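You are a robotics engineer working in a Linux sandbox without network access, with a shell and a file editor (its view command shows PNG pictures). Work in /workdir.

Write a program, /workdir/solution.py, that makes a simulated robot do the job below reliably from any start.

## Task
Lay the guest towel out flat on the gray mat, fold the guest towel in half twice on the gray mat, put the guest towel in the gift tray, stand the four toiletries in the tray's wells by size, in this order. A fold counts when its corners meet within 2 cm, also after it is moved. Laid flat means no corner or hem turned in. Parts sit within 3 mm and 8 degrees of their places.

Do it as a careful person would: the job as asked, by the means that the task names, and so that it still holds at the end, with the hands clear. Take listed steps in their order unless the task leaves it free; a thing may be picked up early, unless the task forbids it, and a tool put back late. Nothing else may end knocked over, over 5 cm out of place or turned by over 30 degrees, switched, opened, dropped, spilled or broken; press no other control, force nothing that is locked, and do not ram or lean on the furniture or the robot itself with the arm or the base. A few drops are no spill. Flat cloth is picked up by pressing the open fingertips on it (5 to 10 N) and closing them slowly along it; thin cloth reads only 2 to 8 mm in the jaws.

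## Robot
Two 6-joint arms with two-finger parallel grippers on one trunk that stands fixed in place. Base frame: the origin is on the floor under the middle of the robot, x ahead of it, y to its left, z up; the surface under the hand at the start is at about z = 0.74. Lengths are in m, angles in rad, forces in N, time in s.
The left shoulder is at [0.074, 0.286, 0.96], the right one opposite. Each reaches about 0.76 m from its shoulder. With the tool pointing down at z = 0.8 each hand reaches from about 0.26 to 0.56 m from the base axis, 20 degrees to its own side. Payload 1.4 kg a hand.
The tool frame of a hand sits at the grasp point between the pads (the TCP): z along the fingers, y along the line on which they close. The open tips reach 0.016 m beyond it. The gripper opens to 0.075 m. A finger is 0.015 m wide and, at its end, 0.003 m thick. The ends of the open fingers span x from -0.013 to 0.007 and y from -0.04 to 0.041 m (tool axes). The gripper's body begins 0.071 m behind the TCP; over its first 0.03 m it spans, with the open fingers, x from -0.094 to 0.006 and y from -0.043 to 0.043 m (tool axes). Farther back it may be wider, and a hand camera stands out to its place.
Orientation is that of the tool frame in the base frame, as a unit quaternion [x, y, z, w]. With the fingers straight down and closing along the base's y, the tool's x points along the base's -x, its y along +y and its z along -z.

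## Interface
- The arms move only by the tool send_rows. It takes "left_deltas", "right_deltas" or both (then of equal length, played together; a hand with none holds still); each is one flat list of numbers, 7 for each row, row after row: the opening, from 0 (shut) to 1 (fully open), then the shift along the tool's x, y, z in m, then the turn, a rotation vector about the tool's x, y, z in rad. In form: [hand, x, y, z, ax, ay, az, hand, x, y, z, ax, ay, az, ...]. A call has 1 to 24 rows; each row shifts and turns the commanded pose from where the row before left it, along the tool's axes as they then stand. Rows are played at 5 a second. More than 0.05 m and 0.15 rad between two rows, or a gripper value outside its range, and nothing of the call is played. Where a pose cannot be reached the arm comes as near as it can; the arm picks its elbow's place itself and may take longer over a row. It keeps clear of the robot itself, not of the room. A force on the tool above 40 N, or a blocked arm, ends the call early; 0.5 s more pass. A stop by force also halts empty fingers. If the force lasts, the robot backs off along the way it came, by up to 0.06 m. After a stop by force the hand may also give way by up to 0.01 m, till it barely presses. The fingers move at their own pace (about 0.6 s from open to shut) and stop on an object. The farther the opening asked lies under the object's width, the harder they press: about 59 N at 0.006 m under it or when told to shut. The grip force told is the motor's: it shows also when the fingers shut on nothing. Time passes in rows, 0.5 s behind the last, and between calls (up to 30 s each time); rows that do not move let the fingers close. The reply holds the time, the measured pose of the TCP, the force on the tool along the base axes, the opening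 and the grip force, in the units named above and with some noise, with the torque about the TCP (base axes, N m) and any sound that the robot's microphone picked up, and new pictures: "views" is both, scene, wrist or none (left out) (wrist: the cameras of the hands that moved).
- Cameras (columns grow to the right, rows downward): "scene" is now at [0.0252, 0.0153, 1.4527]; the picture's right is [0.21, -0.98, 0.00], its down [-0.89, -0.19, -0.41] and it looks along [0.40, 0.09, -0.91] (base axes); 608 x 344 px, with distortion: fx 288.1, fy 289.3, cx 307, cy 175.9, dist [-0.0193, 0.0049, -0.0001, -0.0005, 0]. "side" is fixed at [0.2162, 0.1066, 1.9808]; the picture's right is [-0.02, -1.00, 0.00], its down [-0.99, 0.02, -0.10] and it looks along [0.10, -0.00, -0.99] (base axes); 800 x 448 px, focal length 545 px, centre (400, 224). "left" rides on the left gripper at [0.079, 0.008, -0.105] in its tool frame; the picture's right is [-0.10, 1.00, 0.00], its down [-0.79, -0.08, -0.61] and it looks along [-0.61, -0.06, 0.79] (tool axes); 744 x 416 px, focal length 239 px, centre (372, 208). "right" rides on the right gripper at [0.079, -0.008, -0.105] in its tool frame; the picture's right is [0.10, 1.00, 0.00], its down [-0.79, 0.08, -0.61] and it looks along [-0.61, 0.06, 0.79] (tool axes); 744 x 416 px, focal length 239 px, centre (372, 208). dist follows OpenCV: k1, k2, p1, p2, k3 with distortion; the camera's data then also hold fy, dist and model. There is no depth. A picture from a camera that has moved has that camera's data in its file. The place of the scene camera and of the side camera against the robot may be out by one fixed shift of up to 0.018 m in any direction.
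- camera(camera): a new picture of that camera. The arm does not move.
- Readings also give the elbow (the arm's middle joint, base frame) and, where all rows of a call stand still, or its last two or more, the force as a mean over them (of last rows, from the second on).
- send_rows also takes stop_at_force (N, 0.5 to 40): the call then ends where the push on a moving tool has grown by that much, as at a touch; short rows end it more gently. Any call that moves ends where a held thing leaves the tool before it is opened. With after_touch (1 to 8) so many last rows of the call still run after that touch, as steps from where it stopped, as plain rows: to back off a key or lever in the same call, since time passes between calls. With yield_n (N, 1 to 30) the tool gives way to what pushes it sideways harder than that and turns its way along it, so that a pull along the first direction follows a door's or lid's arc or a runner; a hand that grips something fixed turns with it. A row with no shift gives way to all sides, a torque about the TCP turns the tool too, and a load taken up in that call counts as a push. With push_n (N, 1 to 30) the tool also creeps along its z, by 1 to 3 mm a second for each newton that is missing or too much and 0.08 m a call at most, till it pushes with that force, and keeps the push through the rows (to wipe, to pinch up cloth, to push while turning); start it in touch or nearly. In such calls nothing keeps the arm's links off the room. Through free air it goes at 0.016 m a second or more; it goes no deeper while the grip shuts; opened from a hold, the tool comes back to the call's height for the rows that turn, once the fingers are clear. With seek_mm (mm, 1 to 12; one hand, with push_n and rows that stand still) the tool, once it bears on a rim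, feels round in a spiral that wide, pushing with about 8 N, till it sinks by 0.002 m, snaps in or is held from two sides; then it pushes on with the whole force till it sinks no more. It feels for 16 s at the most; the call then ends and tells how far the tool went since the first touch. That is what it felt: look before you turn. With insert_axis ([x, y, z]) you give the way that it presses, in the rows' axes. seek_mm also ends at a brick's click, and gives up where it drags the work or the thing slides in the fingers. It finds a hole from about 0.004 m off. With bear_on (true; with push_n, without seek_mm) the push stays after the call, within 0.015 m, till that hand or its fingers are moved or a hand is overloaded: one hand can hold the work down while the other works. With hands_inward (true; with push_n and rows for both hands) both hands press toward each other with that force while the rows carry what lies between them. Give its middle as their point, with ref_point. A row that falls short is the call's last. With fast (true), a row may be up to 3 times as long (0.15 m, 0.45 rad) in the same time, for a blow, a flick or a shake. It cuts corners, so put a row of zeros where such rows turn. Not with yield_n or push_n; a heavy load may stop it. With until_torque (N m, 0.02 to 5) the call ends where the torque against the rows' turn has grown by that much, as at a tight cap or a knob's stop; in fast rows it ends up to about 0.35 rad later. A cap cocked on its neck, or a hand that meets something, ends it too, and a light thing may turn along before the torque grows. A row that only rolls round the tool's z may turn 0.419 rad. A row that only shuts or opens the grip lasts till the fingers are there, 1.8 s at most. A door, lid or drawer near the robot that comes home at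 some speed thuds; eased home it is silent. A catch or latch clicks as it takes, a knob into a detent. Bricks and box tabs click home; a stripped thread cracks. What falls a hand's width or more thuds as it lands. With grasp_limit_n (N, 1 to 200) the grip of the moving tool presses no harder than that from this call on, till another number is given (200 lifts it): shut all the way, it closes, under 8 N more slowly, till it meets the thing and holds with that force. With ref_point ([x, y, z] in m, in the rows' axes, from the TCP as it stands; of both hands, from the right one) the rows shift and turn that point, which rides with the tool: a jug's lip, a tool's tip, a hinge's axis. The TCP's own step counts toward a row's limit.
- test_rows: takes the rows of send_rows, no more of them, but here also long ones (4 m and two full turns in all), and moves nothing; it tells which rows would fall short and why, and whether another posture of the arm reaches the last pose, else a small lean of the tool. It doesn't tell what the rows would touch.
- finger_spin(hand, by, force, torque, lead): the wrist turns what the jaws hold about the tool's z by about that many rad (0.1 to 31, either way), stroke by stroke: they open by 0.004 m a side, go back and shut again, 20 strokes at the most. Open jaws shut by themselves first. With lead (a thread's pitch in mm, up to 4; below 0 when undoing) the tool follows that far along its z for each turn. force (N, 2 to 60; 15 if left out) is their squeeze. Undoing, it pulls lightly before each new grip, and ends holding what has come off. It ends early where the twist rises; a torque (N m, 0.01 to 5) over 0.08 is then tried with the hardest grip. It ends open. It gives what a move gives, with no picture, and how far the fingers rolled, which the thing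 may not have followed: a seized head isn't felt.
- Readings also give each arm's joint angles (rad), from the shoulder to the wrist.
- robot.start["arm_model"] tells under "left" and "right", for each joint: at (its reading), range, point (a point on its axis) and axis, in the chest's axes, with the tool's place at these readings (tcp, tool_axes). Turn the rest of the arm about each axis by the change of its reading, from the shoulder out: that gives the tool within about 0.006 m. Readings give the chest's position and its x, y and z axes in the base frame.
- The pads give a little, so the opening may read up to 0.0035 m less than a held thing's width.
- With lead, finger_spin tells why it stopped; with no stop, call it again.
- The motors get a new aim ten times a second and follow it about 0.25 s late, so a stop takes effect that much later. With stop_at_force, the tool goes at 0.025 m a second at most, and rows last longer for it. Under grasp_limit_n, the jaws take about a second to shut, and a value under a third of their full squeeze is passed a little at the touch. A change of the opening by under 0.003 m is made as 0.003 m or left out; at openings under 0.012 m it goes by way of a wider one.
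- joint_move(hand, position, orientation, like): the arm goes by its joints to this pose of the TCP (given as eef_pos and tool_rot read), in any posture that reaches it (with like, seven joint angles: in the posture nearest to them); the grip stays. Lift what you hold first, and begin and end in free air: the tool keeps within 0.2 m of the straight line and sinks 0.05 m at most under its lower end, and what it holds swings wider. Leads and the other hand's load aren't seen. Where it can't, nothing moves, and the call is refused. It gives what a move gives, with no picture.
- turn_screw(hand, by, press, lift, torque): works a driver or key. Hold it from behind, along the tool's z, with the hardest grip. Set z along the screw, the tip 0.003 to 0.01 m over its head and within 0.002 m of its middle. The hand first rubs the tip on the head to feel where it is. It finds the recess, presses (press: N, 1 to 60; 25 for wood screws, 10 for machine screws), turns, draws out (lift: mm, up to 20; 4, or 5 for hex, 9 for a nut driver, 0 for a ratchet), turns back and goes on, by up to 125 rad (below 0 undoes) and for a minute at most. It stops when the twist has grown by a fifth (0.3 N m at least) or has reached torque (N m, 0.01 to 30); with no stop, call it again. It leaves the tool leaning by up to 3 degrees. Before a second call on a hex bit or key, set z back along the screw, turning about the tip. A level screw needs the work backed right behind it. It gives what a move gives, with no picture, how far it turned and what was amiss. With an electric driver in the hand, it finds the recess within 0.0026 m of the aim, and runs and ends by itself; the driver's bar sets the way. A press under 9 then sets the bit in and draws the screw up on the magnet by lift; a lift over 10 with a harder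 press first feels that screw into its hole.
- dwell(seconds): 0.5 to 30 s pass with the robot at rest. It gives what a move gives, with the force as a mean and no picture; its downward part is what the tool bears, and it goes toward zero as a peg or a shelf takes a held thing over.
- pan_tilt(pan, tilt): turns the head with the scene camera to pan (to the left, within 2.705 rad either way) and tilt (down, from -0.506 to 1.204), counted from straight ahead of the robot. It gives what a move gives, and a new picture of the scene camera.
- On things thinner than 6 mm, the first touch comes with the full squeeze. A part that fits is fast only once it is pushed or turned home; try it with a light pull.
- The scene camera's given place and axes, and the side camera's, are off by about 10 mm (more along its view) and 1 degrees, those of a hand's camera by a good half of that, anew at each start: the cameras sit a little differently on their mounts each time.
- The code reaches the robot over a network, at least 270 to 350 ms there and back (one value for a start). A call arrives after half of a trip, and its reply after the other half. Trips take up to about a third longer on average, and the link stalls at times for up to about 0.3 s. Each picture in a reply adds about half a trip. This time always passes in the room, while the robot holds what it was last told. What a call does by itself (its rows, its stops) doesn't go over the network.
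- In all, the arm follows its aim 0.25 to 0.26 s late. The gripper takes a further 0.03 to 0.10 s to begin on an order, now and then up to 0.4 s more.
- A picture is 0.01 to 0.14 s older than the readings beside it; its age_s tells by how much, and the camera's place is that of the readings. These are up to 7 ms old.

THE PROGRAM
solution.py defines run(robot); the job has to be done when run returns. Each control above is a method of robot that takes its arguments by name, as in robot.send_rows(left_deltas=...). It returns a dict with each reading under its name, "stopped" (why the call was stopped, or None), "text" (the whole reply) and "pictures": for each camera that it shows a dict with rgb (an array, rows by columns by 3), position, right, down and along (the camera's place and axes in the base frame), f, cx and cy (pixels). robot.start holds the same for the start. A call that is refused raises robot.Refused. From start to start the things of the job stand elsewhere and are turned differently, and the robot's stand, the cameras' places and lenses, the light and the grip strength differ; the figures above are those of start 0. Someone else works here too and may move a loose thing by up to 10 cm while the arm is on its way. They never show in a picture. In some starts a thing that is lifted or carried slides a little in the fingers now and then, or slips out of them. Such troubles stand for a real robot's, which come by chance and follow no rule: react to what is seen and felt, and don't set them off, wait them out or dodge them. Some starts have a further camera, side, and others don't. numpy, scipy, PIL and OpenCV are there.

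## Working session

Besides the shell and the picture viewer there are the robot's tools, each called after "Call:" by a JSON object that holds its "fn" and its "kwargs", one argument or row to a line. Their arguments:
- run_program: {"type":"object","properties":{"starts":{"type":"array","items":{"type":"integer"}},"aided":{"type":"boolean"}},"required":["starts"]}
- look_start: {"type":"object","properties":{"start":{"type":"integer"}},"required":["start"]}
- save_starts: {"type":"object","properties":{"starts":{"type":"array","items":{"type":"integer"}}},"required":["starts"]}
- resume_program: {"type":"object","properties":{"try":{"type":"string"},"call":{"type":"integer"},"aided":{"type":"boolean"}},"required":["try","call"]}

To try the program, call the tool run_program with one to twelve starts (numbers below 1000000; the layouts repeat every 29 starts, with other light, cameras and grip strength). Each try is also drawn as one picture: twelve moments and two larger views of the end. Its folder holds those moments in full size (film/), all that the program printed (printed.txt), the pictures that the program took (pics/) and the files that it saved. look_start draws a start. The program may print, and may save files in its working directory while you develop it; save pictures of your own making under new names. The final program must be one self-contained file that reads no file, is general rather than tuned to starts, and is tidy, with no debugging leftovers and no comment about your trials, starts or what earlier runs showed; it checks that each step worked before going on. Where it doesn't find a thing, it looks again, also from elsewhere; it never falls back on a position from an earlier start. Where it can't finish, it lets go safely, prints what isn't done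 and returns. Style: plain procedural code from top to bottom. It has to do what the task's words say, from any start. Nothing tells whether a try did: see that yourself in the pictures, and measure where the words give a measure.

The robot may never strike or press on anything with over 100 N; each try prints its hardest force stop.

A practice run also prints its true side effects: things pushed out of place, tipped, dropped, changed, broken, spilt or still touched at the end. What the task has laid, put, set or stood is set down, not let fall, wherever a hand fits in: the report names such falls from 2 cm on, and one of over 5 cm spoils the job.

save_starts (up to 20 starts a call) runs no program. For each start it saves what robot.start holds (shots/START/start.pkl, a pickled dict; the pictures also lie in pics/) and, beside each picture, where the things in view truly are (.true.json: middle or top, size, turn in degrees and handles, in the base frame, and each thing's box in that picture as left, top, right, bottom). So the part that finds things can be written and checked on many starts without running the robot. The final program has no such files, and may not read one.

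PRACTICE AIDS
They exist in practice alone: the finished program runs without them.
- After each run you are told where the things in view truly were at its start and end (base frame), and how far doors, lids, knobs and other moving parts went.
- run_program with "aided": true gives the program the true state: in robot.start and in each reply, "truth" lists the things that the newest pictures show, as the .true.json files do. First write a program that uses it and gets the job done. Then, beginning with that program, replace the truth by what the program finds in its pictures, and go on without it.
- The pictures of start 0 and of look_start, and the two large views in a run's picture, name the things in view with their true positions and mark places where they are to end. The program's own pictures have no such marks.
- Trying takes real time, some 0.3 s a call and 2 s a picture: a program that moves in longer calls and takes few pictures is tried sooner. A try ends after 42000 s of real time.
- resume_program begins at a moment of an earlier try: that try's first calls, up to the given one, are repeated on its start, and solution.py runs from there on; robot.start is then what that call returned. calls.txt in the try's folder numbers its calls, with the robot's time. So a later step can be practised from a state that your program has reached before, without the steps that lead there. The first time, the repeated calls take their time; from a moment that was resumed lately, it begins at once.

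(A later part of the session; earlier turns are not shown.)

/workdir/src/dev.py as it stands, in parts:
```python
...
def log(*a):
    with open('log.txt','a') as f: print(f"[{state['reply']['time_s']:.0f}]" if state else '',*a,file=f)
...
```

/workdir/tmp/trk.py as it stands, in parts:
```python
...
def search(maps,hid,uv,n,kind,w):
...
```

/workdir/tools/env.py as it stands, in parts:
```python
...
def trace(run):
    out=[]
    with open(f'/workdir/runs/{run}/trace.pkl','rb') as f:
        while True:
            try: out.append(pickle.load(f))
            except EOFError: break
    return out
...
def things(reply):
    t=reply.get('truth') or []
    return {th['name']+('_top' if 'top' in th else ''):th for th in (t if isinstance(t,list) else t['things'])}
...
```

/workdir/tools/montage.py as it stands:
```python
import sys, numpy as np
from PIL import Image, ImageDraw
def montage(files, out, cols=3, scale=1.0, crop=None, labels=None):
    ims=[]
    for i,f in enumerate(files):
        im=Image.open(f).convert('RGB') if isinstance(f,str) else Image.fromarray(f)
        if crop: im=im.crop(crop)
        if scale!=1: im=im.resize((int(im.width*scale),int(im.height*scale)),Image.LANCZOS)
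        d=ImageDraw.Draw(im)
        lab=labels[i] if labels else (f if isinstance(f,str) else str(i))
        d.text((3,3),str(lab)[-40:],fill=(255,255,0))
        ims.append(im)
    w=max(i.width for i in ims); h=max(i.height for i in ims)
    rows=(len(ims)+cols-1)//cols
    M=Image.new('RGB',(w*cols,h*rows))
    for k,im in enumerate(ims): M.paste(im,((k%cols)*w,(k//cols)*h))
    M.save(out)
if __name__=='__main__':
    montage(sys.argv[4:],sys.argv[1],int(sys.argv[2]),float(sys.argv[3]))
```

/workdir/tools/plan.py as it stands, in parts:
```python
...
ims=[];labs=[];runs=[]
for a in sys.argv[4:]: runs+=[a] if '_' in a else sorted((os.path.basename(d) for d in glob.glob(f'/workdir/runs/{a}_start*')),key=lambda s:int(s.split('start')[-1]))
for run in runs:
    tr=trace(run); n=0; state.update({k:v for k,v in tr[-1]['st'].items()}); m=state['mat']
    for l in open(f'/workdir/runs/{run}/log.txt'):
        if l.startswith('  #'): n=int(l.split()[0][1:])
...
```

Call:
{"fn": "run_program", "kwargs": {
  "starts": [369,41,86,111,118,149,191,209,241,275,309,341],
  "aided": true
}}

```text
start 369: the program ran to its end; ended at 292 s after 137 calls; force stops 0; side effects: none; picture: runs/019_start369/film.png
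truly, at the start (base frame, m): guest towel middle [0.493, 0.432, 0.761], its own corners [[0.453, 0.538, 0.743], [0.425, 0.381, 0.743], [0.394, 0.329, 0.743], [0.507, 0.526, 0.787]], 31% lying open; gray mat top [0.471, 0.24, 0.74], turned -90.0 degrees; gift tray top [0.525, 0.072, 0.755], turned -103.0 degrees; gift tray middle [0.517, 0.037, 0.762], turned -103.0 degrees; hand cream pot middle [0.408, -0.212, 0.77], turned 109.0 degrees; rose oil vial middle [0.333, -0.168, 0.785], turned -90.0 degrees; bath salts tube middle [0.333, 0.038, 0.779], turned -90.0 degrees; balm stick middle [0.333, -0.11, 0.783], turned -90.0 degrees; black prep board middle [0.461, -0.06, 0.745], turned -90.0 degrees
truly, at the end (base frame, m): guest towel middle [0.395, 0.523, 0.756], its own corners [[0.455, 0.629, 0.743], [0.364, 0.63, 0.761], [0.4, 0.605, 0.76], [0.46, 0.58, 0.751]], 30% lying open; gray mat top [0.471, 0.24, 0.74], turned -90.0 degrees; gift tray top [0.525, 0.072, 0.755], turned -103.0 degrees; gift tray middle [0.517, 0.037, 0.762], turned -103.0 degrees; hand cream pot middle [0.408, -0.212, 0.77], turned 109.0 degrees; rose oil vial middle [0.333, -0.168, 0.785], turned -90.0 degrees; bath salts tube middle [0.333, 0.038, 0.779], turned -90.0 degrees; balm stick middle [0.333, -0.11, 0.783], turned -90.0 degrees

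start 41: the program ran to its end; ended at 231 s after 104 calls; force stops 0; side effects: none; picture: runs/019_start41/film.png
truly, at the start (base frame, m): guest towel middle [0.343, 0.382, 0.761], its own corners [[0.303, 0.488, 0.743], [0.275, 0.331, 0.743], [0.244, 0.279, 0.743], [0.357, 0.476, 0.787]], 31% lying open; gray mat top [0.321, 0.19, 0.74], turned -90.0 degrees; gift tray top [0.396, 0.04, 0.755], turned -83.0 degrees; gift tray middle [0.401, 0.004, 0.762], turned -83.0 degrees; hand cream pot middle [0.21, -0.056, 0.774], turned -90.0 degrees; rose oil vial middle [0.211, -0.182, 0.785], turned -90.0 degrees; bath salts tube middle [0.21, 0.024, 0.779], turned -90.0 degrees; balm stick middle [0.29, -0.203, 0.783], turned -176.0 degrees; black prep board middle [0.339, -0.074, 0.745], turned -90.0 degrees
truly, at the end (base frame, m): guest towel middle [0.355, 0.348, 0.747], its own corners [[0.502, 0.513, 0.743], [0.247, 0.524, 0.743], [0.223, 0.16, 0.755], [0.404, 0.318, 0.751]], 80% lying open; gray mat top [0.321, 0.19, 0.74], turned -90.0 degrees; gift tray top [0.396, 0.04, 0.755], turned -83.0 degrees; gift tray middle [0.401, 0.004, 0.762], turned -83.0 degrees; hand cream pot middle [0.21, -0.056, 0.774], turned -90.0 degrees; rose oil vial middle [0.211, -0.182, 0.785], turned -90.0 degrees; bath salts tube middle [0.21, 0.024, 0.779], turned -90.0 degrees; balm stick middle [0.29, -0.203, 0.783], turned -176.0 degrees

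start 86: the program ran to its end; ended at 303 s after 141 calls; force stops 0; side effects: none; picture: runs/019_start86/film.png
truly, at the start (base frame, m): guest towel middle [0.393, 0.432, 0.761], its own corners [[0.353, 0.538, 0.743], [0.325, 0.381, 0.743], [0.294, 0.329, 0.743], [0.407, 0.526, 0.787]], 31% lying open; gray mat top [0.371, 0.24, 0.74], turned -90.0 degrees; gift tray top [0.486, 0.023, 0.755], turned 168.0 degrees; gift tray middle [0.451, 0.03, 0.762], turned 168.0 degrees; hand cream pot middle [0.315, -0.155, 0.774], turned 160.0 degrees; rose oil vial middle [0.384, -0.167, 0.785], turned 0.0 degrees; bath salts tube middle [0.248, 0.047, 0.779], turned -146.0 degrees; balm stick middle [0.246, -0.167, 0.783], turned -176.0 degrees; black prep board middle [0.369, -0.043, 0.745], turned -92.0 degrees
truly, at the end (base frame, m): guest towel middle [0.496, 0.028, 0.77], its own corners [[0.553, 0.105, 0.776], [0.554, 0.06, 0.758], [0.552, 0.109, 0.8], [0.528, 0.117, 0.765]], 25% lying open; gray mat top [0.371, 0.24, 0.74], turned -90.0 degrees; gift tray top [0.486, 0.023, 0.755], turned 168.0 degrees; gift tray middle [0.451, 0.031, 0.762], turned 168.0 degrees; hand cream pot middle [0.315, -0.155, 0.774], turned 160.0 degrees; rose oil vial middle [0.384, -0.167, 0.785], turned 0.0 degrees; bath salts tube middle [0.248, 0.047, 0.779], turned -146.0 degrees; balm stick middle [0.246, -0.167, 0.783], turned -176.0 degrees

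start 111: the program ran to its end; ended at 314 s after 147 calls; force stops 0; side effects: none; picture: runs/019_start111/film.png
truly, at the start (base frame, m): guest towel middle [0.443, 0.532, 0.761], its own corners [[0.403, 0.638, 0.743], [0.375, 0.481, 0.743], [0.344, 0.429, 0.743], [0.457, 0.626, 0.787]], 31% lying open; gray mat top [0.421, 0.34, 0.74], turned -90.0 degrees; gift tray top [0.446, 0.088, 0.755], turned -90.0 degrees; gift tray middle [0.447, 0.052, 0.762], turned -90.0 degrees; hand cream pot middle [0.278, 0.07, 0.774], turned -90.0 degrees; rose oil vial middle [0.279, -0.056, 0.785], turned -90.0 degrees; bath salts tube middle [0.278, 0.15, 0.779], turned -90.0 degrees; balm stick middle [0.296, -0.015, 0.783], turned 105.0 degrees; black prep board middle [0.407, 0.052, 0.745], turned -90.0 degrees
truly, at the end (base frame, m): guest towel middle [0.43, 0.1, 0.771], its own corners [[0.354, 0.132, 0.784], [0.343, 0.136, 0.758], [0.36, 0.152, 0.759], [0.376, 0.159, 0.758]], 24% lying open; gray mat top [0.421, 0.34, 0.74], turned -90.0 degrees; gift tray top [0.446, 0.088, 0.755], turned -90.0 degrees; gift tray middle [0.447, 0.052, 0.762], turned -90.0 degrees; hand cream pot middle [0.278, 0.07, 0.774], turned -90.0 degrees; rose oil vial middle [0.279, -0.056, 0.785], turned -90.0 degrees; bath salts tube middle [0.278, 0.15, 0.779], turned -90.0 degrees; balm stick middle [0.296, -0.015, 0.783], turned 105.0 degrees

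start 118: the program ran to its end; ended at 294 s after 141 calls; force stops 0; side effects: none; picture: runs/019_start118/film.png
truly, at the start (base frame, m): guest towel middle [0.443, 0.432, 0.761], its own corners [[0.403, 0.538, 0.743], [0.375, 0.381, 0.743], [0.344, 0.329, 0.743], [0.457, 0.526, 0.787]], 31% lying open; gray mat top [0.421, 0.24, 0.74], turned -90.0 degrees; gift tray top [0.454, 0.001, 0.755], turned -93.0 degrees; gift tray middle [0.453, -0.035, 0.762], turned -93.0 degrees; hand cream pot middle [0.286, -0.009, 0.774], turned -93.0 degrees; rose oil vial middle [0.271, -0.156, 0.785], turned -179.0 degrees; bath salts tube middle [0.29, 0.071, 0.779], turned -93.0 degrees; balm stick middle [0.275, -0.064, 0.783], turned -49.0 degrees; black prep board middle [0.413, -0.033, 0.745], turned -93.0 degrees
truly, at the end (base frame, m): guest towel middle [0.497, -0.019, 0.774], its own corners [[0.587, -0.07, 0.776], [0.52, -0.08, 0.786], [0.543, -0.087, 0.758], [0.577, -0.09, 0.776]], 24% lying open; gray mat top [0.421, 0.24, 0.74], turned -90.0 degrees; gift tray top [0.455, 0.001, 0.755], turned -93.0 degrees; gift tray middle [0.453, -0.035, 0.762], turned -93.0 degrees; hand cream pot middle [0.286, -0.009, 0.774], turned -93.0 degrees; rose oil vial middle [0.272, -0.156, 0.785], turned -179.0 degrees; bath salts tube middle [0.29, 0.071, 0.779], turned -93.0 degrees; balm stick middle [0.275, -0.064, 0.783], turned -49.0 degrees

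start 149: the program ran to its end; ended at 288 s after 132 calls; force stops 0; side effects: none; picture: runs/019_start149/film.png
truly, at the start (base frame, m): guest towel middle [0.393, 0.432, 0.761], its own corners [[0.353, 0.538, 0.743], [0.325, 0.381, 0.743], [0.294, 0.329, 0.743], [0.407, 0.526, 0.787]], 31% lying open; gray mat top [0.371, 0.24, 0.74], turned -90.0 degrees; gift tray top [0.389, -0.006, 0.755], turned 2.0 degrees; gift tray middle [0.425, -0.005, 0.762], turned 2.0 degrees; hand cream pot middle [0.328, -0.175, 0.774], turned -95.0 degrees; rose oil vial middle [0.232, -0.191, 0.785], turned -138.0 degrees; bath salts tube middle [0.233, 0.038, 0.779], turned -90.0 degrees; balm stick middle [0.233, -0.11, 0.783], turned -90.0 degrees; black prep board middle [0.361, -0.06, 0.745], turned -90.0 degrees
truly, at the end (base frame, m): guest towel middle [0.389, -0.005, 0.773], its own corners [[0.439, 0.058, 0.758], [0.442, 0.073, 0.793], [0.455, 0.051, 0.762], [0.436, 0.028, 0.758]], 23% lying open; gray mat top [0.371, 0.24, 0.74], turned -90.0 degrees; gift tray top [0.389, -0.006, 0.755], turned 2.0 degrees; gift tray middle [0.425, -0.004, 0.762], turned 2.0 degrees; hand cream pot middle [0.328, -0.175, 0.774], turned -95.0 degrees; rose oil vial middle [0.232, -0.191, 0.785], turned -138.0 degrees; bath salts tube middle [0.233, 0.038, 0.779], turned -90.0 degrees; balm stick middle [0.233, -0.11, 0.783], turned -90.0 degrees

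start 191: the program ran to its end; ended at 289 s after 137 calls; force stops 1, the hardest at 40 N; side effects: none; picture: runs/019_start191/film.png
truly, at the start (base frame, m): guest towel middle [0.493, 0.432, 0.761], its own corners [[0.453, 0.538, 0.743], [0.425, 0.381, 0.743], [0.394, 0.329, 0.743], [0.507, 0.526, 0.787]], 31% lying open; gray mat top [0.471, 0.24, 0.74], turned -90.0 degrees; gift tray top [0.494, -0.022, 0.755], turned -90.0 degrees; gift tray middle [0.494, -0.058, 0.762], turned -90.0 degrees; hand cream pot middle [0.326, -0.04, 0.774], turned -90.0 degrees; rose oil vial middle [0.343, -0.172, 0.785], turned 101.0 degrees; bath salts tube middle [0.326, 0.04, 0.779], turned -90.0 degrees; balm stick middle [0.327, -0.108, 0.783], turned -90.0 degrees; black prep board middle [0.454, -0.058, 0.745], turned -90.0 degrees
truly, at the end (base frame, m): guest towel middle [0.528, -0.025, 0.771], its own corners [[0.604, -0.085, 0.769], [0.621, -0.079, 0.784], [0.618, -0.079, 0.794], [0.594, -0.068, 0.798]], 25% lying open; gray mat top [0.471, 0.24, 0.74], turned -90.0 degrees; gift tray top [0.495, -0.022, 0.755], turned -90.0 degrees; gift tray middle [0.495, -0.058, 0.762], turned -90.0 degrees; hand cream pot middle [0.326, -0.04, 0.774], turned -90.0 degrees; rose oil vial middle [0.343, -0.172, 0.785], turned 101.0 degrees; bath salts tube middle [0.326, 0.04, 0.779], turned -90.0 degrees; balm stick middle [0.327, -0.108, 0.783], turned -90.0 degrees

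start 209: the program ran to its end; ended at 289 s after 128 calls; force stops 0; side effects: none; picture: runs/019_start209/film.png
truly, at the start (base frame, m): guest towel middle [0.493, 0.432, 0.761], its own corners [[0.453, 0.538, 0.743], [0.425, 0.381, 0.743], [0.394, 0.329, 0.743], [0.507, 0.526, 0.787]], 31% lying open; gray mat top [0.471, 0.24, 0.74], turned -90.0 degrees; gift tray top [0.501, -0.024, 0.755], turned -90.0 degrees; gift tray middle [0.501, -0.06, 0.762], turned -90.0 degrees; hand cream pot middle [0.333, -0.042, 0.774], turned -90.0 degrees; rose oil vial middle [0.327, -0.19, 0.785], turned 85.0 degrees; bath salts tube middle [0.333, 0.038, 0.779], turned -90.0 degrees; balm stick middle [0.333, -0.11, 0.783], turned -90.0 degrees; black prep board middle [0.461, -0.06, 0.745], turned -90.0 degrees
truly, at the end (base frame, m): guest towel middle [0.51, -0.039, 0.774], its own corners [[0.602, -0.074, 0.776], [0.599, -0.07, 0.788], [0.591, -0.064, 0.758], [0.596, -0.083, 0.771]], 25% lying open; gray mat top [0.471, 0.24, 0.74], turned -90.0 degrees; gift tray top [0.501, -0.024, 0.755], turned -90.0 degrees; gift tray middle [0.501, -0.06, 0.762], turned -90.0 degrees; hand cream pot middle [0.333, -0.042, 0.774], turned -90.0 degrees; rose oil vial middle [0.327, -0.19, 0.785], turned 85.0 degrees; bath salts tube middle [0.333, 0.038, 0.779], turned -90.0 degrees; balm stick middle [0.333, -0.11, 0.783], turned -90.0 degrees

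start 241: the program ran to its end; ended at 197 s after 92 calls; force stops 0; side effects: none; picture: runs/019_start241/film.png
truly, at the start (base frame, m): guest towel middle [0.393, 0.382, 0.761], its own corners [[0.353, 0.488, 0.743], [0.325, 0.331, 0.743], [0.294, 0.279, 0.743], [0.407, 0.476, 0.787]], 31% lying open; gray mat top [0.371, 0.19, 0.74], turned -90.0 degrees; gift tray top [0.401, -0.074, 0.755], turned -90.0 degrees; gift tray middle [0.401, -0.11, 0.762], turned -90.0 degrees; hand cream pot middle [0.233, -0.092, 0.774], turned -90.0 degrees; rose oil vial middle [0.233, -0.218, 0.785], turned -90.0 degrees; bath salts tube middle [0.233, -0.012, 0.779], turned -90.0 degrees; balm stick middle [0.249, -0.165, 0.783], turned -114.0 degrees; black prep board middle [0.361, -0.11, 0.745], turned -90.0 degrees
truly, at the end (base frame, m): guest towel middle [0.354, 0.244, 0.745], its own corners [[0.501, 0.409, 0.744], [0.25, 0.432, 0.743], [0.218, 0.068, 0.743], [0.429, 0.185, 0.751]], 87% lying open; gray mat top [0.371, 0.19, 0.74], turned -90.0 degrees; gift tray top [0.401, -0.074, 0.755], turned -90.0 degrees; gift tray middle [0.401, -0.11, 0.762], turned -90.0 degrees; hand cream pot middle [0.233, -0.092, 0.774], turned -90.0 degrees; rose oil vial middle [0.233, -0.218, 0.785], turned -90.0 degrees; bath salts tube middle [0.233, -0.012, 0.779], turned -90.0 degrees; balm stick middle [0.249, -0.165, 0.783], turned -114.0 degrees; black prep board middle [0.361, -0.11, 0.745], turned -90.0 degrees

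start 275: the program ran to its end; ended at 317 s after 150 calls; force stops 0; side effects: none; picture: runs/019_start275/film.png
truly, at the start (base frame, m): guest towel middle [0.443, 0.482, 0.761], its own corners [[0.403, 0.588, 0.743], [0.375, 0.432, 0.743], [0.344, 0.379, 0.743], [0.457, 0.576, 0.787]], 31% lying open; gray mat top [0.421, 0.29, 0.74], turned -90.0 degrees; gift tray top [0.451, 0.026, 0.755], turned -90.0 degrees; gift tray middle [0.451, -0.01, 0.762], turned -90.0 degrees; hand cream pot middle [0.292, 0.015, 0.774], turned -178.0 degrees; rose oil vial middle [0.297, -0.131, 0.785], turned -155.0 degrees; bath salts tube middle [0.283, 0.088, 0.779], turned -90.0 degrees; balm stick middle [0.3, -0.06, 0.783], turned 150.0 degrees; black prep board middle [0.411, -0.01, 0.745], turned -90.0 degrees
truly, at the end (base frame, m): guest towel middle [0.471, 0.033, 0.772], its own corners [[0.535, 0.006, 0.758], [0.562, -0.003, 0.758], [0.562, -0.013, 0.761], [0.553, -0.035, 0.786]], 26% lying open; gray mat top [0.421, 0.29, 0.74], turned -90.0 degrees; gift tray top [0.451, 0.026, 0.755], turned -90.0 degrees; gift tray middle [0.451, -0.01, 0.762], turned -90.0 degrees; hand cream pot middle [0.292, 0.015, 0.774], turned -178.0 degrees; rose oil vial middle [0.297, -0.131, 0.785], turned -155.0 degrees; bath salts tube middle [0.283, 0.088, 0.779], turned -90.0 degrees; balm stick middle [0.3, -0.06, 0.783], turned 150.0 degrees

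start 309: the program ran to its end; ended at 269 s after 131 calls; force stops 0; side effects: none; picture: runs/019_start309/film.png
truly, at the start (base frame, m): guest towel middle [0.493, 0.432, 0.761], its own corners [[0.453, 0.538, 0.743], [0.425, 0.382, 0.743], [0.394, 0.329, 0.743], [0.507, 0.526, 0.787]], 31% lying open; gray mat top [0.471, 0.24, 0.74], turned -90.0 degrees; gift tray top [0.494, -0.005, 0.755], turned -89.0 degrees; gift tray middle [0.494, -0.041, 0.762], turned -89.0 degrees; hand cream pot middle [0.326, -0.026, 0.774], turned -89.0 degrees; rose oil vial middle [0.328, -0.152, 0.785], turned -89.0 degrees; bath salts tube middle [0.325, 0.054, 0.779], turned -89.0 degrees; balm stick middle [0.327, -0.079, 0.783], turned 152.0 degrees; black prep board middle [0.454, -0.042, 0.745], turned -89.0 degrees
truly, at the end (base frame, m): guest towel middle [0.358, 0.336, 0.754], its own corners [[0.377, 0.432, 0.753], [0.383, 0.425, 0.762], [0.428, 0.427, 0.744], [0.353, 0.46, 0.743]], 30% lying open; gray mat top [0.471, 0.24, 0.74], turned -90.0 degrees; gift tray top [0.494, -0.005, 0.755], turned -89.0 degrees; gift tray middle [0.494, -0.041, 0.762], turned -89.0 degrees; hand cream pot middle [0.326, -0.026, 0.774], turned -89.0 degrees; rose oil vial middle [0.328, -0.152, 0.785], turned -89.0 degrees; bath salts tube middle [0.325, 0.054, 0.779], turned -89.0 degrees; balm stick middle [0.327, -0.079, 0.783], turned 152.0 degrees

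start 341: the program ran to its end; ended at 322 s after 147 calls; force stops 0; side effects: none; picture: runs/019_start341/film.png
truly, at the start (base frame, m): guest towel middle [0.443, 0.332, 0.761], its own corners [[0.403, 0.438, 0.743], [0.375, 0.281, 0.743], [0.344, 0.229, 0.743], [0.457, 0.426, 0.787]], 31% lying open; gray mat top [0.421, 0.14, 0.74], turned -90.0 degrees; gift tray top [0.531, -0.049, 0.755], turned -90.0 degrees; gift tray middle [0.531, -0.085, 0.762], turned -90.0 degrees; hand cream pot middle [0.29, -0.138, 0.774], turned -89.0 degrees; rose oil vial middle [0.292, -0.264, 0.785], turned -89.0 degrees; bath salts tube middle [0.292, -0.035, 0.779], turned 78.0 degrees; balm stick middle [0.291, -0.206, 0.783], turned -89.0 degrees; black prep board middle [0.418, -0.154, 0.745], turned -89.0 degrees
truly, at the end (base frame, m): guest towel middle [0.525, -0.047, 0.772], its own corners [[0.469, 0.007, 0.758], [0.459, 0.012, 0.758], [0.492, 0.034, 0.767], [0.484, 0.008, 0.758]], 24% lying open; gray mat top [0.421, 0.14, 0.74], turned -90.0 degrees; gift tray top [0.531, -0.049, 0.755], turned -90.0 degrees; gift tray middle [0.531, -0.085, 0.762], turned -90.0 degrees; hand cream pot middle [0.29, -0.138, 0.774], turned -89.0 degrees; rose oil vial middle [0.292, -0.264, 0.785], turned -89.0 degrees; bath salts tube middle [0.292, -0.035, 0.779], turned 78.0 degrees; balm stick middle [0.291, -0.206, 0.783], turned -89.0 degrees; black prep board middle [0.418, -0.154, 0.745], turned -89.0 degrees
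```

```bash
cd /workdir; python3 tools/summ.py 019; python3 tools/f1.py 019 | sed 's/hove([^)]*) hove([^)]*) //'
```

```text
41 v1 L31 l5.2 L60 (B-) (-A) (B-) (-A) l2.6 L55 (--) r4.1 l0.0 l3.2 h1:31 L85 (-B) (CB) (A-) (-C) l3.8 L47 (BC) r4.9 l5.2 h1:21 L80
86 v2 L31 l5.1 L64 (-A) (--) (B-) (-A) l4.6 L63 (CB) r3.4 l5.3 h1:36 L99 FLAT r3.6 l4.0 F1 1.0 1.2 l8.9 fold2 2.9/3.1 l8.9 moved 5.0/5.2 l13.9 moved 6.3/6.5
111 v3 L31 l3.4 L64 (BC) (-A) (-A) (C-) l2.9 L73 (CB) r4.3 l4.8 h1:33 L97 (CB) r4.6 l2.9 h1:37 L100 FLAT r8.3 l6.1 F1 1.7 2.8 l6.9 fold2 4.2/4.3 l16.8 moved 4.0/4.3
118 v4 L31 l4.8 L74 (BC) r4.5 l5.1 h1:27 L87 (BC) r4.8 l5.1 h1:37 L100 FLAT r5.4 l4.8 F1 0.3 0.6 l8.6 fold2 5.1/5.1 l11.5 moved 6.8/6.8
149 v5 L31 l4.6 L68 (BC) r2.9 l5.1 h1:22 L86 (BC) r4.6 l3.2 h1:38 L100 FLAT r4.5 l8.0 F1 0.4 0.6 l8.3 fold2 5.0/5.0 l40.6 moved 4.5/5.7
191 v6 L31 l2.7 L67 (BC) r5.1 l0.0 l2.3 h1:36 L100 FLAT r7.0 l6.6 F1 0.9 3.1 l7.4 fold2 3.0/4.5 l10.9 moved 2.6/3.5 l9.7 FORCE#135 moved 2.9/3.5
209 v7 L31 l5.5 L64 (BC) r4.1 l5.3 h1:21 L87 (BC) r6.1 l3.8 h1:33 L100 FLAT r7.4 l10.0 F1 0.6 1.6 l7.7 fold2 6.3/6.3 l15.4 moved 2.0/3.2
241 v8 L31 l4.8 L71 (BC) r5.5 l5.1 h1:20 L76 (BC) r5.7 l5.6 h1:21 L77 (BC) r7.5 l3.9 h1:22 L87
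275 v9 L31 l5.4 L66 (BC) r2.9 l5.4 h1:22 L83 (BC) r5.0 l4.0 h1:37 L100 FLAT r6.5 l4.0 F1 0.9 2.5 l9.0 fold2 2.5/2.8 l15.1 moved 2.9/3.0 l10.4 moved 4.5/5.3
309 v10 L31 l4.9 L75 (BC) r6.1 l5.3 h1:20 L84 (BC) r3.0 l6.1 h1:33 L100 FLAT r4.2 l6.8 F1 1.1 3.4 l8.0 fold2 5.9/5.9 l9.5 moved 8.2/8.2
341 v11 L31 l3.9 L63 (BC) r5.3 MISS L63 (BC) r4.1 l5.3 h1:30 L85 (BC) r5.1 l6.2 h1:36 L98 FLAT r7.6 l6.2 F1 0.3 0.6 l9.4 fold2 4.8/5.0 l40.3 moved 4.0/4.1
369 v0 L31 l3.4 L55 (BC) (AC) r5.4 l4.4 h1:19 L39 (AC) r4.2 l4.0 h1:19 L44 (CB) r4.8 l3.0 h1:37 L99 FLAT r4.8 l8.2 F1 6.3 8.5 l12.2 fold2 10.8/10.9
86 R [41.1 20.9] over(+2.2,+0.8) pinn(+2.6,+0.8) open(+2.3,+1.5) fold(+2.3,+2.0) | top (-4.5,+0.3) (-4.3,+0.9) (+1.1,+1.9) gap [-1.2 -0.1  1.1] [-4.7, 0.55, 0.0]
86 L [40.5 58.4] over(+1.4,+0.5) pinn(+1.4,+0.5) open(+0.7,+1.3) fold(+1.0,+1.8) | top (-4.5,+0.4) (-4.2,+0.0) (+1.0,+0.8) gap [ 0.  -1.   0.6] [-4.7, 0.0, 0.0]
111 R [40.3 23. ] over(+0.5,+0.4) pinn(+0.8,+0.8) open(+0.4,+1.0) fold(+0.4,+1.0) | top (-4.9,+1.4) (+2.4,+2.9) (+2.4,+2.9) gap [2.  1.9 1.4] [1.56, 0.65, 0.0]
111 L [39.9 60.7] over(+0.8,+0.1) pinn(+0.9,+0.1) open(+0.5,+1.0) fold(+0.7,+1.0) | top (-4.5,+1.0) (-0.6,+2.4) (-0.2,+2.5) gap [-0.9  1.5  1. ] [1.56, 0.0, 0.0]
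118 R [42.1 14.8] over(+0.3,+0.0) pinn(+0.3,+0.0) open(+0.4,+0.2) fold(+0.4,+0.2) | top (-4.3,-0.4) (+0.7,+0.3) (+0.7,+0.3) gap [0.3 0.1 0.7] [-4.68, 0.35, 0.0]
118 L [39.2 52.3] over(+0.0,-0.1) pinn(+0.0,-0.1) open(-0.4,+0.2) fold(-0.3,+0.3) | top (-4.5,-1.5) (-0.6,-0.3) (-0.4,-0.3) gap [-0.1 -0.6  1.5] [-4.68, 0.0, 0.0]
149 R [42.1 18. ] over(+0.0,+0.2) pinn(+0.0,+0.2) open(+0.1,+0.3) fold(+0.1,+0.3) | top (-4.4,+1.1) (+0.2,+0.7) (+0.2,+0.7) gap [0.1 0.4 1.7] [-4.68, 0.45, 0.0]
149 L [40.7 55.6] over(+0.1,-0.1) pinn(+0.0,-0.1) open(-0.3,+0.2) fold(-0.2,+0.2) | top (-4.8,-1.0) (-0.7,-0.4) (-0.5,-0.3) gap [-0.3 -0.5  1.7] [-4.68, 0.0, 0.0]
191 R [43.4  9.4] over(+0.5,+0.4) pinn(+0.5,+0.5) open(+0.5,+1.0) fold(+0.5,+1.0) | top (-4.9,+0.8) (-0.2,+3.9) (+3.1,+2.6) gap [2.6 1.6 0.1] [1.54, 0.2, 0.0]
191 L [45.9 46.9] over(+0.4,+0.1) pinn(+0.4,+0.1) open(+0.5,+1.0) fold(+0.5,+1.0) | top (-4.9,+0.8) (+0.1,+1.8) (+0.2,+1.8) gap [-0.3  0.8  0.5] [1.54, 0.0, 0.0]
209 R [43.2 11. ] over(+1.6,+1.2) pinn(+1.7,+1.3) open(+0.9,+1.2) fold(+0.9,+1.2) | top (-4.3,+0.4) (-0.2,+0.0) (-0.2,+0.0) gap [-1.1 -1.2  1.6] [1.57, 0.25, 0.0]
209 L [42.8 48.5] over(+2.6,-0.3) pinn(+2.8,-0.4) open(+3.2,+0.1) fold(+3.2,+0.1) | top (-4.4,-0.6) (+0.9,-2.0) (+3.7,-0.2) gap [ 0.5 -0.3  1.2] [1.57, 0.0, 0.0]
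275 R [40.6 17.4] over(+1.4,+1.2) pinn(+1.4,+1.3) open(+0.6,+1.6) fold(+0.6,+1.6) | top (-4.6,+0.6) (-0.3,+1.3) (-0.3,+1.3) gap [-0.9 -0.3  1.4] [1.57, 0.4, 0.0]
275 L [40.6 54.8] over(+2.2,+0.1) pinn(+2.3,+0.1) open(+1.9,+0.9) fold(+1.9,+0.9) | top (-4.5,+0.4) (-2.0,-0.8) (-0.6,+1.4) gap [-2.5  0.5  1.5] [1.57, 0.0, 0.0]
309 R [44.7 13.7] over(+0.2,+0.3) pinn(+0.8,+0.8) open(+0.6,+1.4) fold(+0.5,+1.5) | top (-4.5,-0.3) (+1.6,+1.9) (+1.5,+1.9) gap [1.  0.4 0.6] [-4.67, 0.35, 0.0]
309 L [43.2 51.2] over(+2.7,-1.0) pinn(+2.9,-0.9) open(+2.5,+0.3) fold(+2.9,+0.5) | top (-4.6,-1.1) (-1.5,+0.0) (-0.5,+0.4) gap [-3.4 -0.1  3.2] [-4.67, 0.0, 0.0]
341 R [41.7 10.2] over(-0.3,-0.1) pinn(-0.5,-0.1) open(-0.5,+0.2) fold(-0.6,+0.2) | top (-4.6,+0.0) (+0.2,+0.1) (+0.0,+0.1) gap [ 0.6 -0.1  2.1] [-4.7, 0.15, 0.0]
341 L [40.  47.4] over(+3.1,-0.4) pinn(+3.2,-0.5) open(+3.6,-0.3) fold(+3.6,-0.3) | top (-4.6,-0.7) (+1.1,-2.1) (+3.3,-0.4) gap [-0.3 -0.1  1.2] [-4.7, 0.0, 0.0]
369 R [43.3 21.3] over(+0.3,+0.2) pinn(+0.6,+0.8) open(+1.3,+0.6) fold(+1.2,+0.6) | top (-4.9,+0.4) (-4.7,+1.2) (-5.1,+1.2) gap [-6.3  0.6  1.3] [-4.69, 0.65, 0.0]
369 L [43.6 58.6] over(+2.3,-0.1) pinn(+2.4,-0.3) open(+2.2,+0.3) fold(+2.3,+0.3) | top (-4.3,+0.3) (-4.8,+0.9) (-6.2,+1.1) gap [-8.5  0.8  1.6] [-4.69, 0.0, 0.0]
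```

```bash
cd /workdir; cat > tools/f2.py <<'E'
# corners (bottom..top) relative to their mean: (along toward open end, across toward corner side, height) cm
import sys,re,glob,os,numpy as np,pickle
sys.path.insert(0,'/workdir/tools')
from env import trace,things
for d in sorted(glob.glob(f'/workdir/runs/{sys.argv[1]}_start*'),key=lambda s:int(s.split('start')[-1])):
    tr=trace(os.path.basename(d)); n=0; order=None; how=''; L=open(d+'/log.txt').read()
    if 'fold2 TOWEL' not in L: continue
    print(d.split('start')[-1],'middle' if 'lifted2' in L else 'end',re.search(r"'from2': [\d.]+",L).group(0), 'real',re.findall(r'real=(\d+)',L)[-1])
    for l in L.split('\n'):
        if l.startswith('  #'): n=int(l.split()[0][1:])
        if ' into ' in l: how=l.split()[2]
        m=re.match(r'\[(\d+)\] ([\w ]+?) TOWEL (\[\[.*\]\]) open ([\d.]+) top ([\d.]+)',l)
        if not m: continue
        c=np.array(eval(m.group(3)))*100; t=m.group(2)
        if t=='fold1':
            y=np.argsort(c[:,1]); R=y[:2][np.argsort(c[y[:2],2])]; Lf=y[2:][np.argsort(c[y[2:],2])]
            order=[R[1],R[0],Lf[0],Lf[1]] if 'lifted2' in L else [Lf[0],Lf[1],R[1],R[0]]
        if t in sys.argv[2].split(',') and order is not None:
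            a=np.array([0,1.]); b=np.array([1.,0])
            if t=='moved':
                mid=np.array(things(tr[n]['reply'])['guest towel']['centre'][:2])*100; v=c[:,:2].mean(0)-mid; th=np.arctan2(v[1],v[0])+0.6; a=np.array([np.cos(th),np.sin(th)]); b=np.array([a[1],-a[0]])
            r=c[order]-[*c[:,:2].mean(0),74.13]
            print('  ',t[:6],how,' '.join('(%+.1f %+.1f %.1f)'%(q[:2]@a,q[:2]@b,q[2]) for q in r),'top',m.group(5))
E
python3 tools/f2.py 019 lifted2,fold2,moved
```

```text
86 middle 'from2': 0.045 real 2856
   lifted  (-2.0 -2.3 3.8) (-0.8 +0.3 3.3) (+0.6 +0.3 3.4) (+2.1 +1.6 6.4) top 0.964
   fold2  (-1.1 -1.2 0.2) (+0.6 -0.1 0.2) (+1.2 -0.2 0.7) (-0.7 +1.6 1.3) top 0.779
   moved crease (-1.6 +0.9 0.2) (+0.2 +1.3 0.4) (+1.8 -2.7 1.4) (-0.4 +0.5 1.3) top 0.776
   moved clamp (-3.8 +0.8 1.7) (+0.7 +0.6 3.5) (+1.9 -1.9 2.4) (+1.1 +0.5 5.9) top 0.806
111 end 'from2': 0.05 real 2922
   fold2  (-1.6 +1.8 0.2) (-0.1 +0.9 1.0) (+1.9 -0.5 1.0) (-0.3 -2.0 1.7) top 0.776
   moved nip (-1.8 +1.3 1.7) (-0.2 +0.7 1.8) (+1.6 -0.8 1.7) (+0.5 -1.3 4.3) top 0.799
118 middle 'from2': 0.06 real 2939
   lifted  (-4.2 +1.8 6.2) (-1.5 +0.9 4.9) (+2.0 -1.8 2.6) (+3.9 -1.0 4.9) top 0.974
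   fold2  (-2.3 +2.0 0.2) (-0.5 +0.6 0.5) (+1.3 -1.6 0.3) (+1.6 -0.9 1.3) top 0.775
   moved clamp (-1.2 +0.8 1.7) (+2.2 +0.4 3.5) (+2.7 -1.8 3.5) (-3.6 +0.6 4.5) top 0.816
149 middle 'from2': 0.045 real 2713
   lifted  (-4.3 +1.0 5.0) (-0.6 -0.6 2.5) (+1.6 +0.5 2.8) (+3.4 -0.8 5.4) top 0.966
   fold2  (-2.5 +1.8 0.2) (+0.9 -1.1 0.3) (+2.0 -0.3 0.7) (-0.4 -0.3 3.0) top 0.781
   moved nip (+0.0 +1.2 2.1) (-2.5 -0.3 1.7) (+0.5 -0.5 1.7) (+2.0 -0.4 5.2) top 0.809
191 end 'from2': 0.05 real 2849
   fold2  (-0.8 +0.9 0.2) (+0.1 +0.8 0.6) (+0.9 +0.4 1.6) (-0.3 -2.1 3.5) top 0.785
   moved crease (-0.7 +1.4 0.3) (+0.2 +0.1 0.8) (+1.2 -0.2 1.6) (-0.7 -1.2 2.7) top 0.787
   moved clamp (-0.5 +0.7 2.8) (+1.2 +0.2 4.3) (+0.9 +0.1 5.3) (-1.5 -1.0 5.7) top 0.805
209 middle 'from2': 0.06 real 2818
   lifted  (-5.2 +0.6 7.5) (+0.4 -0.2 5.3) (+1.5 -0.2 5.2) (+3.4 -0.1 7.0) top 0.982
   fold2  (-4.1 +1.8 0.2) (+0.8 -0.8 0.2) (+1.7 -0.7 0.7) (+1.5 -0.3 1.9) top 0.773
   moved nip (-0.4 -1.0 1.7) (-0.3 +1.0 3.0) (+0.5 +0.2 3.5) (+0.3 -0.2 4.7) top 0.808
275 end 'from2': 0.05 real 3049
   fold2  (-0.1 +1.4 0.3) (+0.3 -0.5 0.9) (+1.0 -0.9 1.4) (-1.2 +0.1 2.3) top 0.783
   moved nip (-1.2 +1.0 0.4) (+0.9 -0.9 0.7) (+1.1 -0.9 1.2) (-0.8 +0.8 1.8) top 0.781
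   moved clamp (-1.6 -1.9 1.7) (+1.0 -0.7 1.7) (+0.9 +0.3 2.0) (-0.2 +2.4 4.5) top 0.796
309 middle 'from2': 0.06 real 2531
   lifted  (-4.8 +1.6 4.6) (+0.4 -0.5 0.8) (+1.2 -0.0 4.4) (+3.1 -1.0 5.3) top 0.968
   fold2  (-2.2 +2.8 0.2) (+2.4 -1.0 0.2) (-0.2 -0.2 0.8) (+0.1 -1.6 1.8) top 0.781
   moved crease (-2.3 +3.7 0.3) (+3.3 -2.3 0.2) (-0.1 -0.9 1.2) (-1.0 -0.6 2.1) top 0.779
341 middle 'from2': 0.045 real 3060
   lifted  (-3.5 +1.1 5.4) (-0.3 -0.5 3.2) (+0.8 -0.3 3.0) (+3.0 -0.5 4.1) top 0.964
   fold2  (-2.5 +1.9 0.2) (+0.0 -0.7 0.3) (+1.0 -0.7 0.7) (+1.6 -0.6 1.5) top 0.775
   moved nip (-1.0 +2.3 2.6) (-1.0 -0.5 1.7) (+0.4 -1.0 1.7) (+1.5 -0.8 1.7) top 0.797
369 end 'from2': 0.05 real 2748
   fold2  (+1.8 +3.5 0.2) (+1.9 -5.6 2.0) (-0.6 -2.0 1.9) (-3.1 +4.0 1.0) top 0.787
```

```bash
cd /workdir; cat > tools/wt.py <<'E'
# wrist crops at logged tags: wt.py out cols hand AFTER TAGREGEX run...   (first picture of that hand at or after the tag's call)
import sys,re; sys.path.insert(0,'/workdir/tools')
from env import *
import cv2
ims=[];labs=[];runs=[]
for a in sys.argv[6:]: runs+=[a] if '_' in a else sorted((os.path.basename(d) for d in glob.glob(f'/workdir/runs/{a}_start*')),key=lambda s:int(s.split('start')[-1]))
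for run in runs:
    L=open(f'/workdir/runs/{run}/log.txt').read()
    after,_,until=sys.argv[4].partition(':')
    if after not in L: continue
    L=L[L.index(after):]; L=L[:L.index(until)+60] if until and until in L else L; last=None
    for l in L.split('\n'):
        f=re.findall(r"(\d+_%s.png)"%sys.argv[3],l)
        if f: last=f[-1]
        t=re.match(r"\[\d+\] (\w+)",l)
        if t and last and re.fullmatch(sys.argv[5],t.group(1)) and (not labs or last not in labs[-1]):
            im=np.array(Image.open(f'/workdir/runs/{run}/pics/{last}').convert('RGB'))[::-1,::-1][130:416,212:532]
            ims.append(np.ascontiguousarray(im)); labs.append(f'{run[9:]} {t.group(1)} {last}')
montage(ims,sys.argv[1],int(sys.argv[2]),labels=labs)
E
python3 tools/wt.py tmp/m2.png 5 left 'fold1 TOWEL:into' 'closed|lifted2|over|opened|fold2' 019_start118 019_start149 019_start341; python3 tools/plan.py tmp/m1.png 5 'fold2' 019
```

```text
(no output)
```

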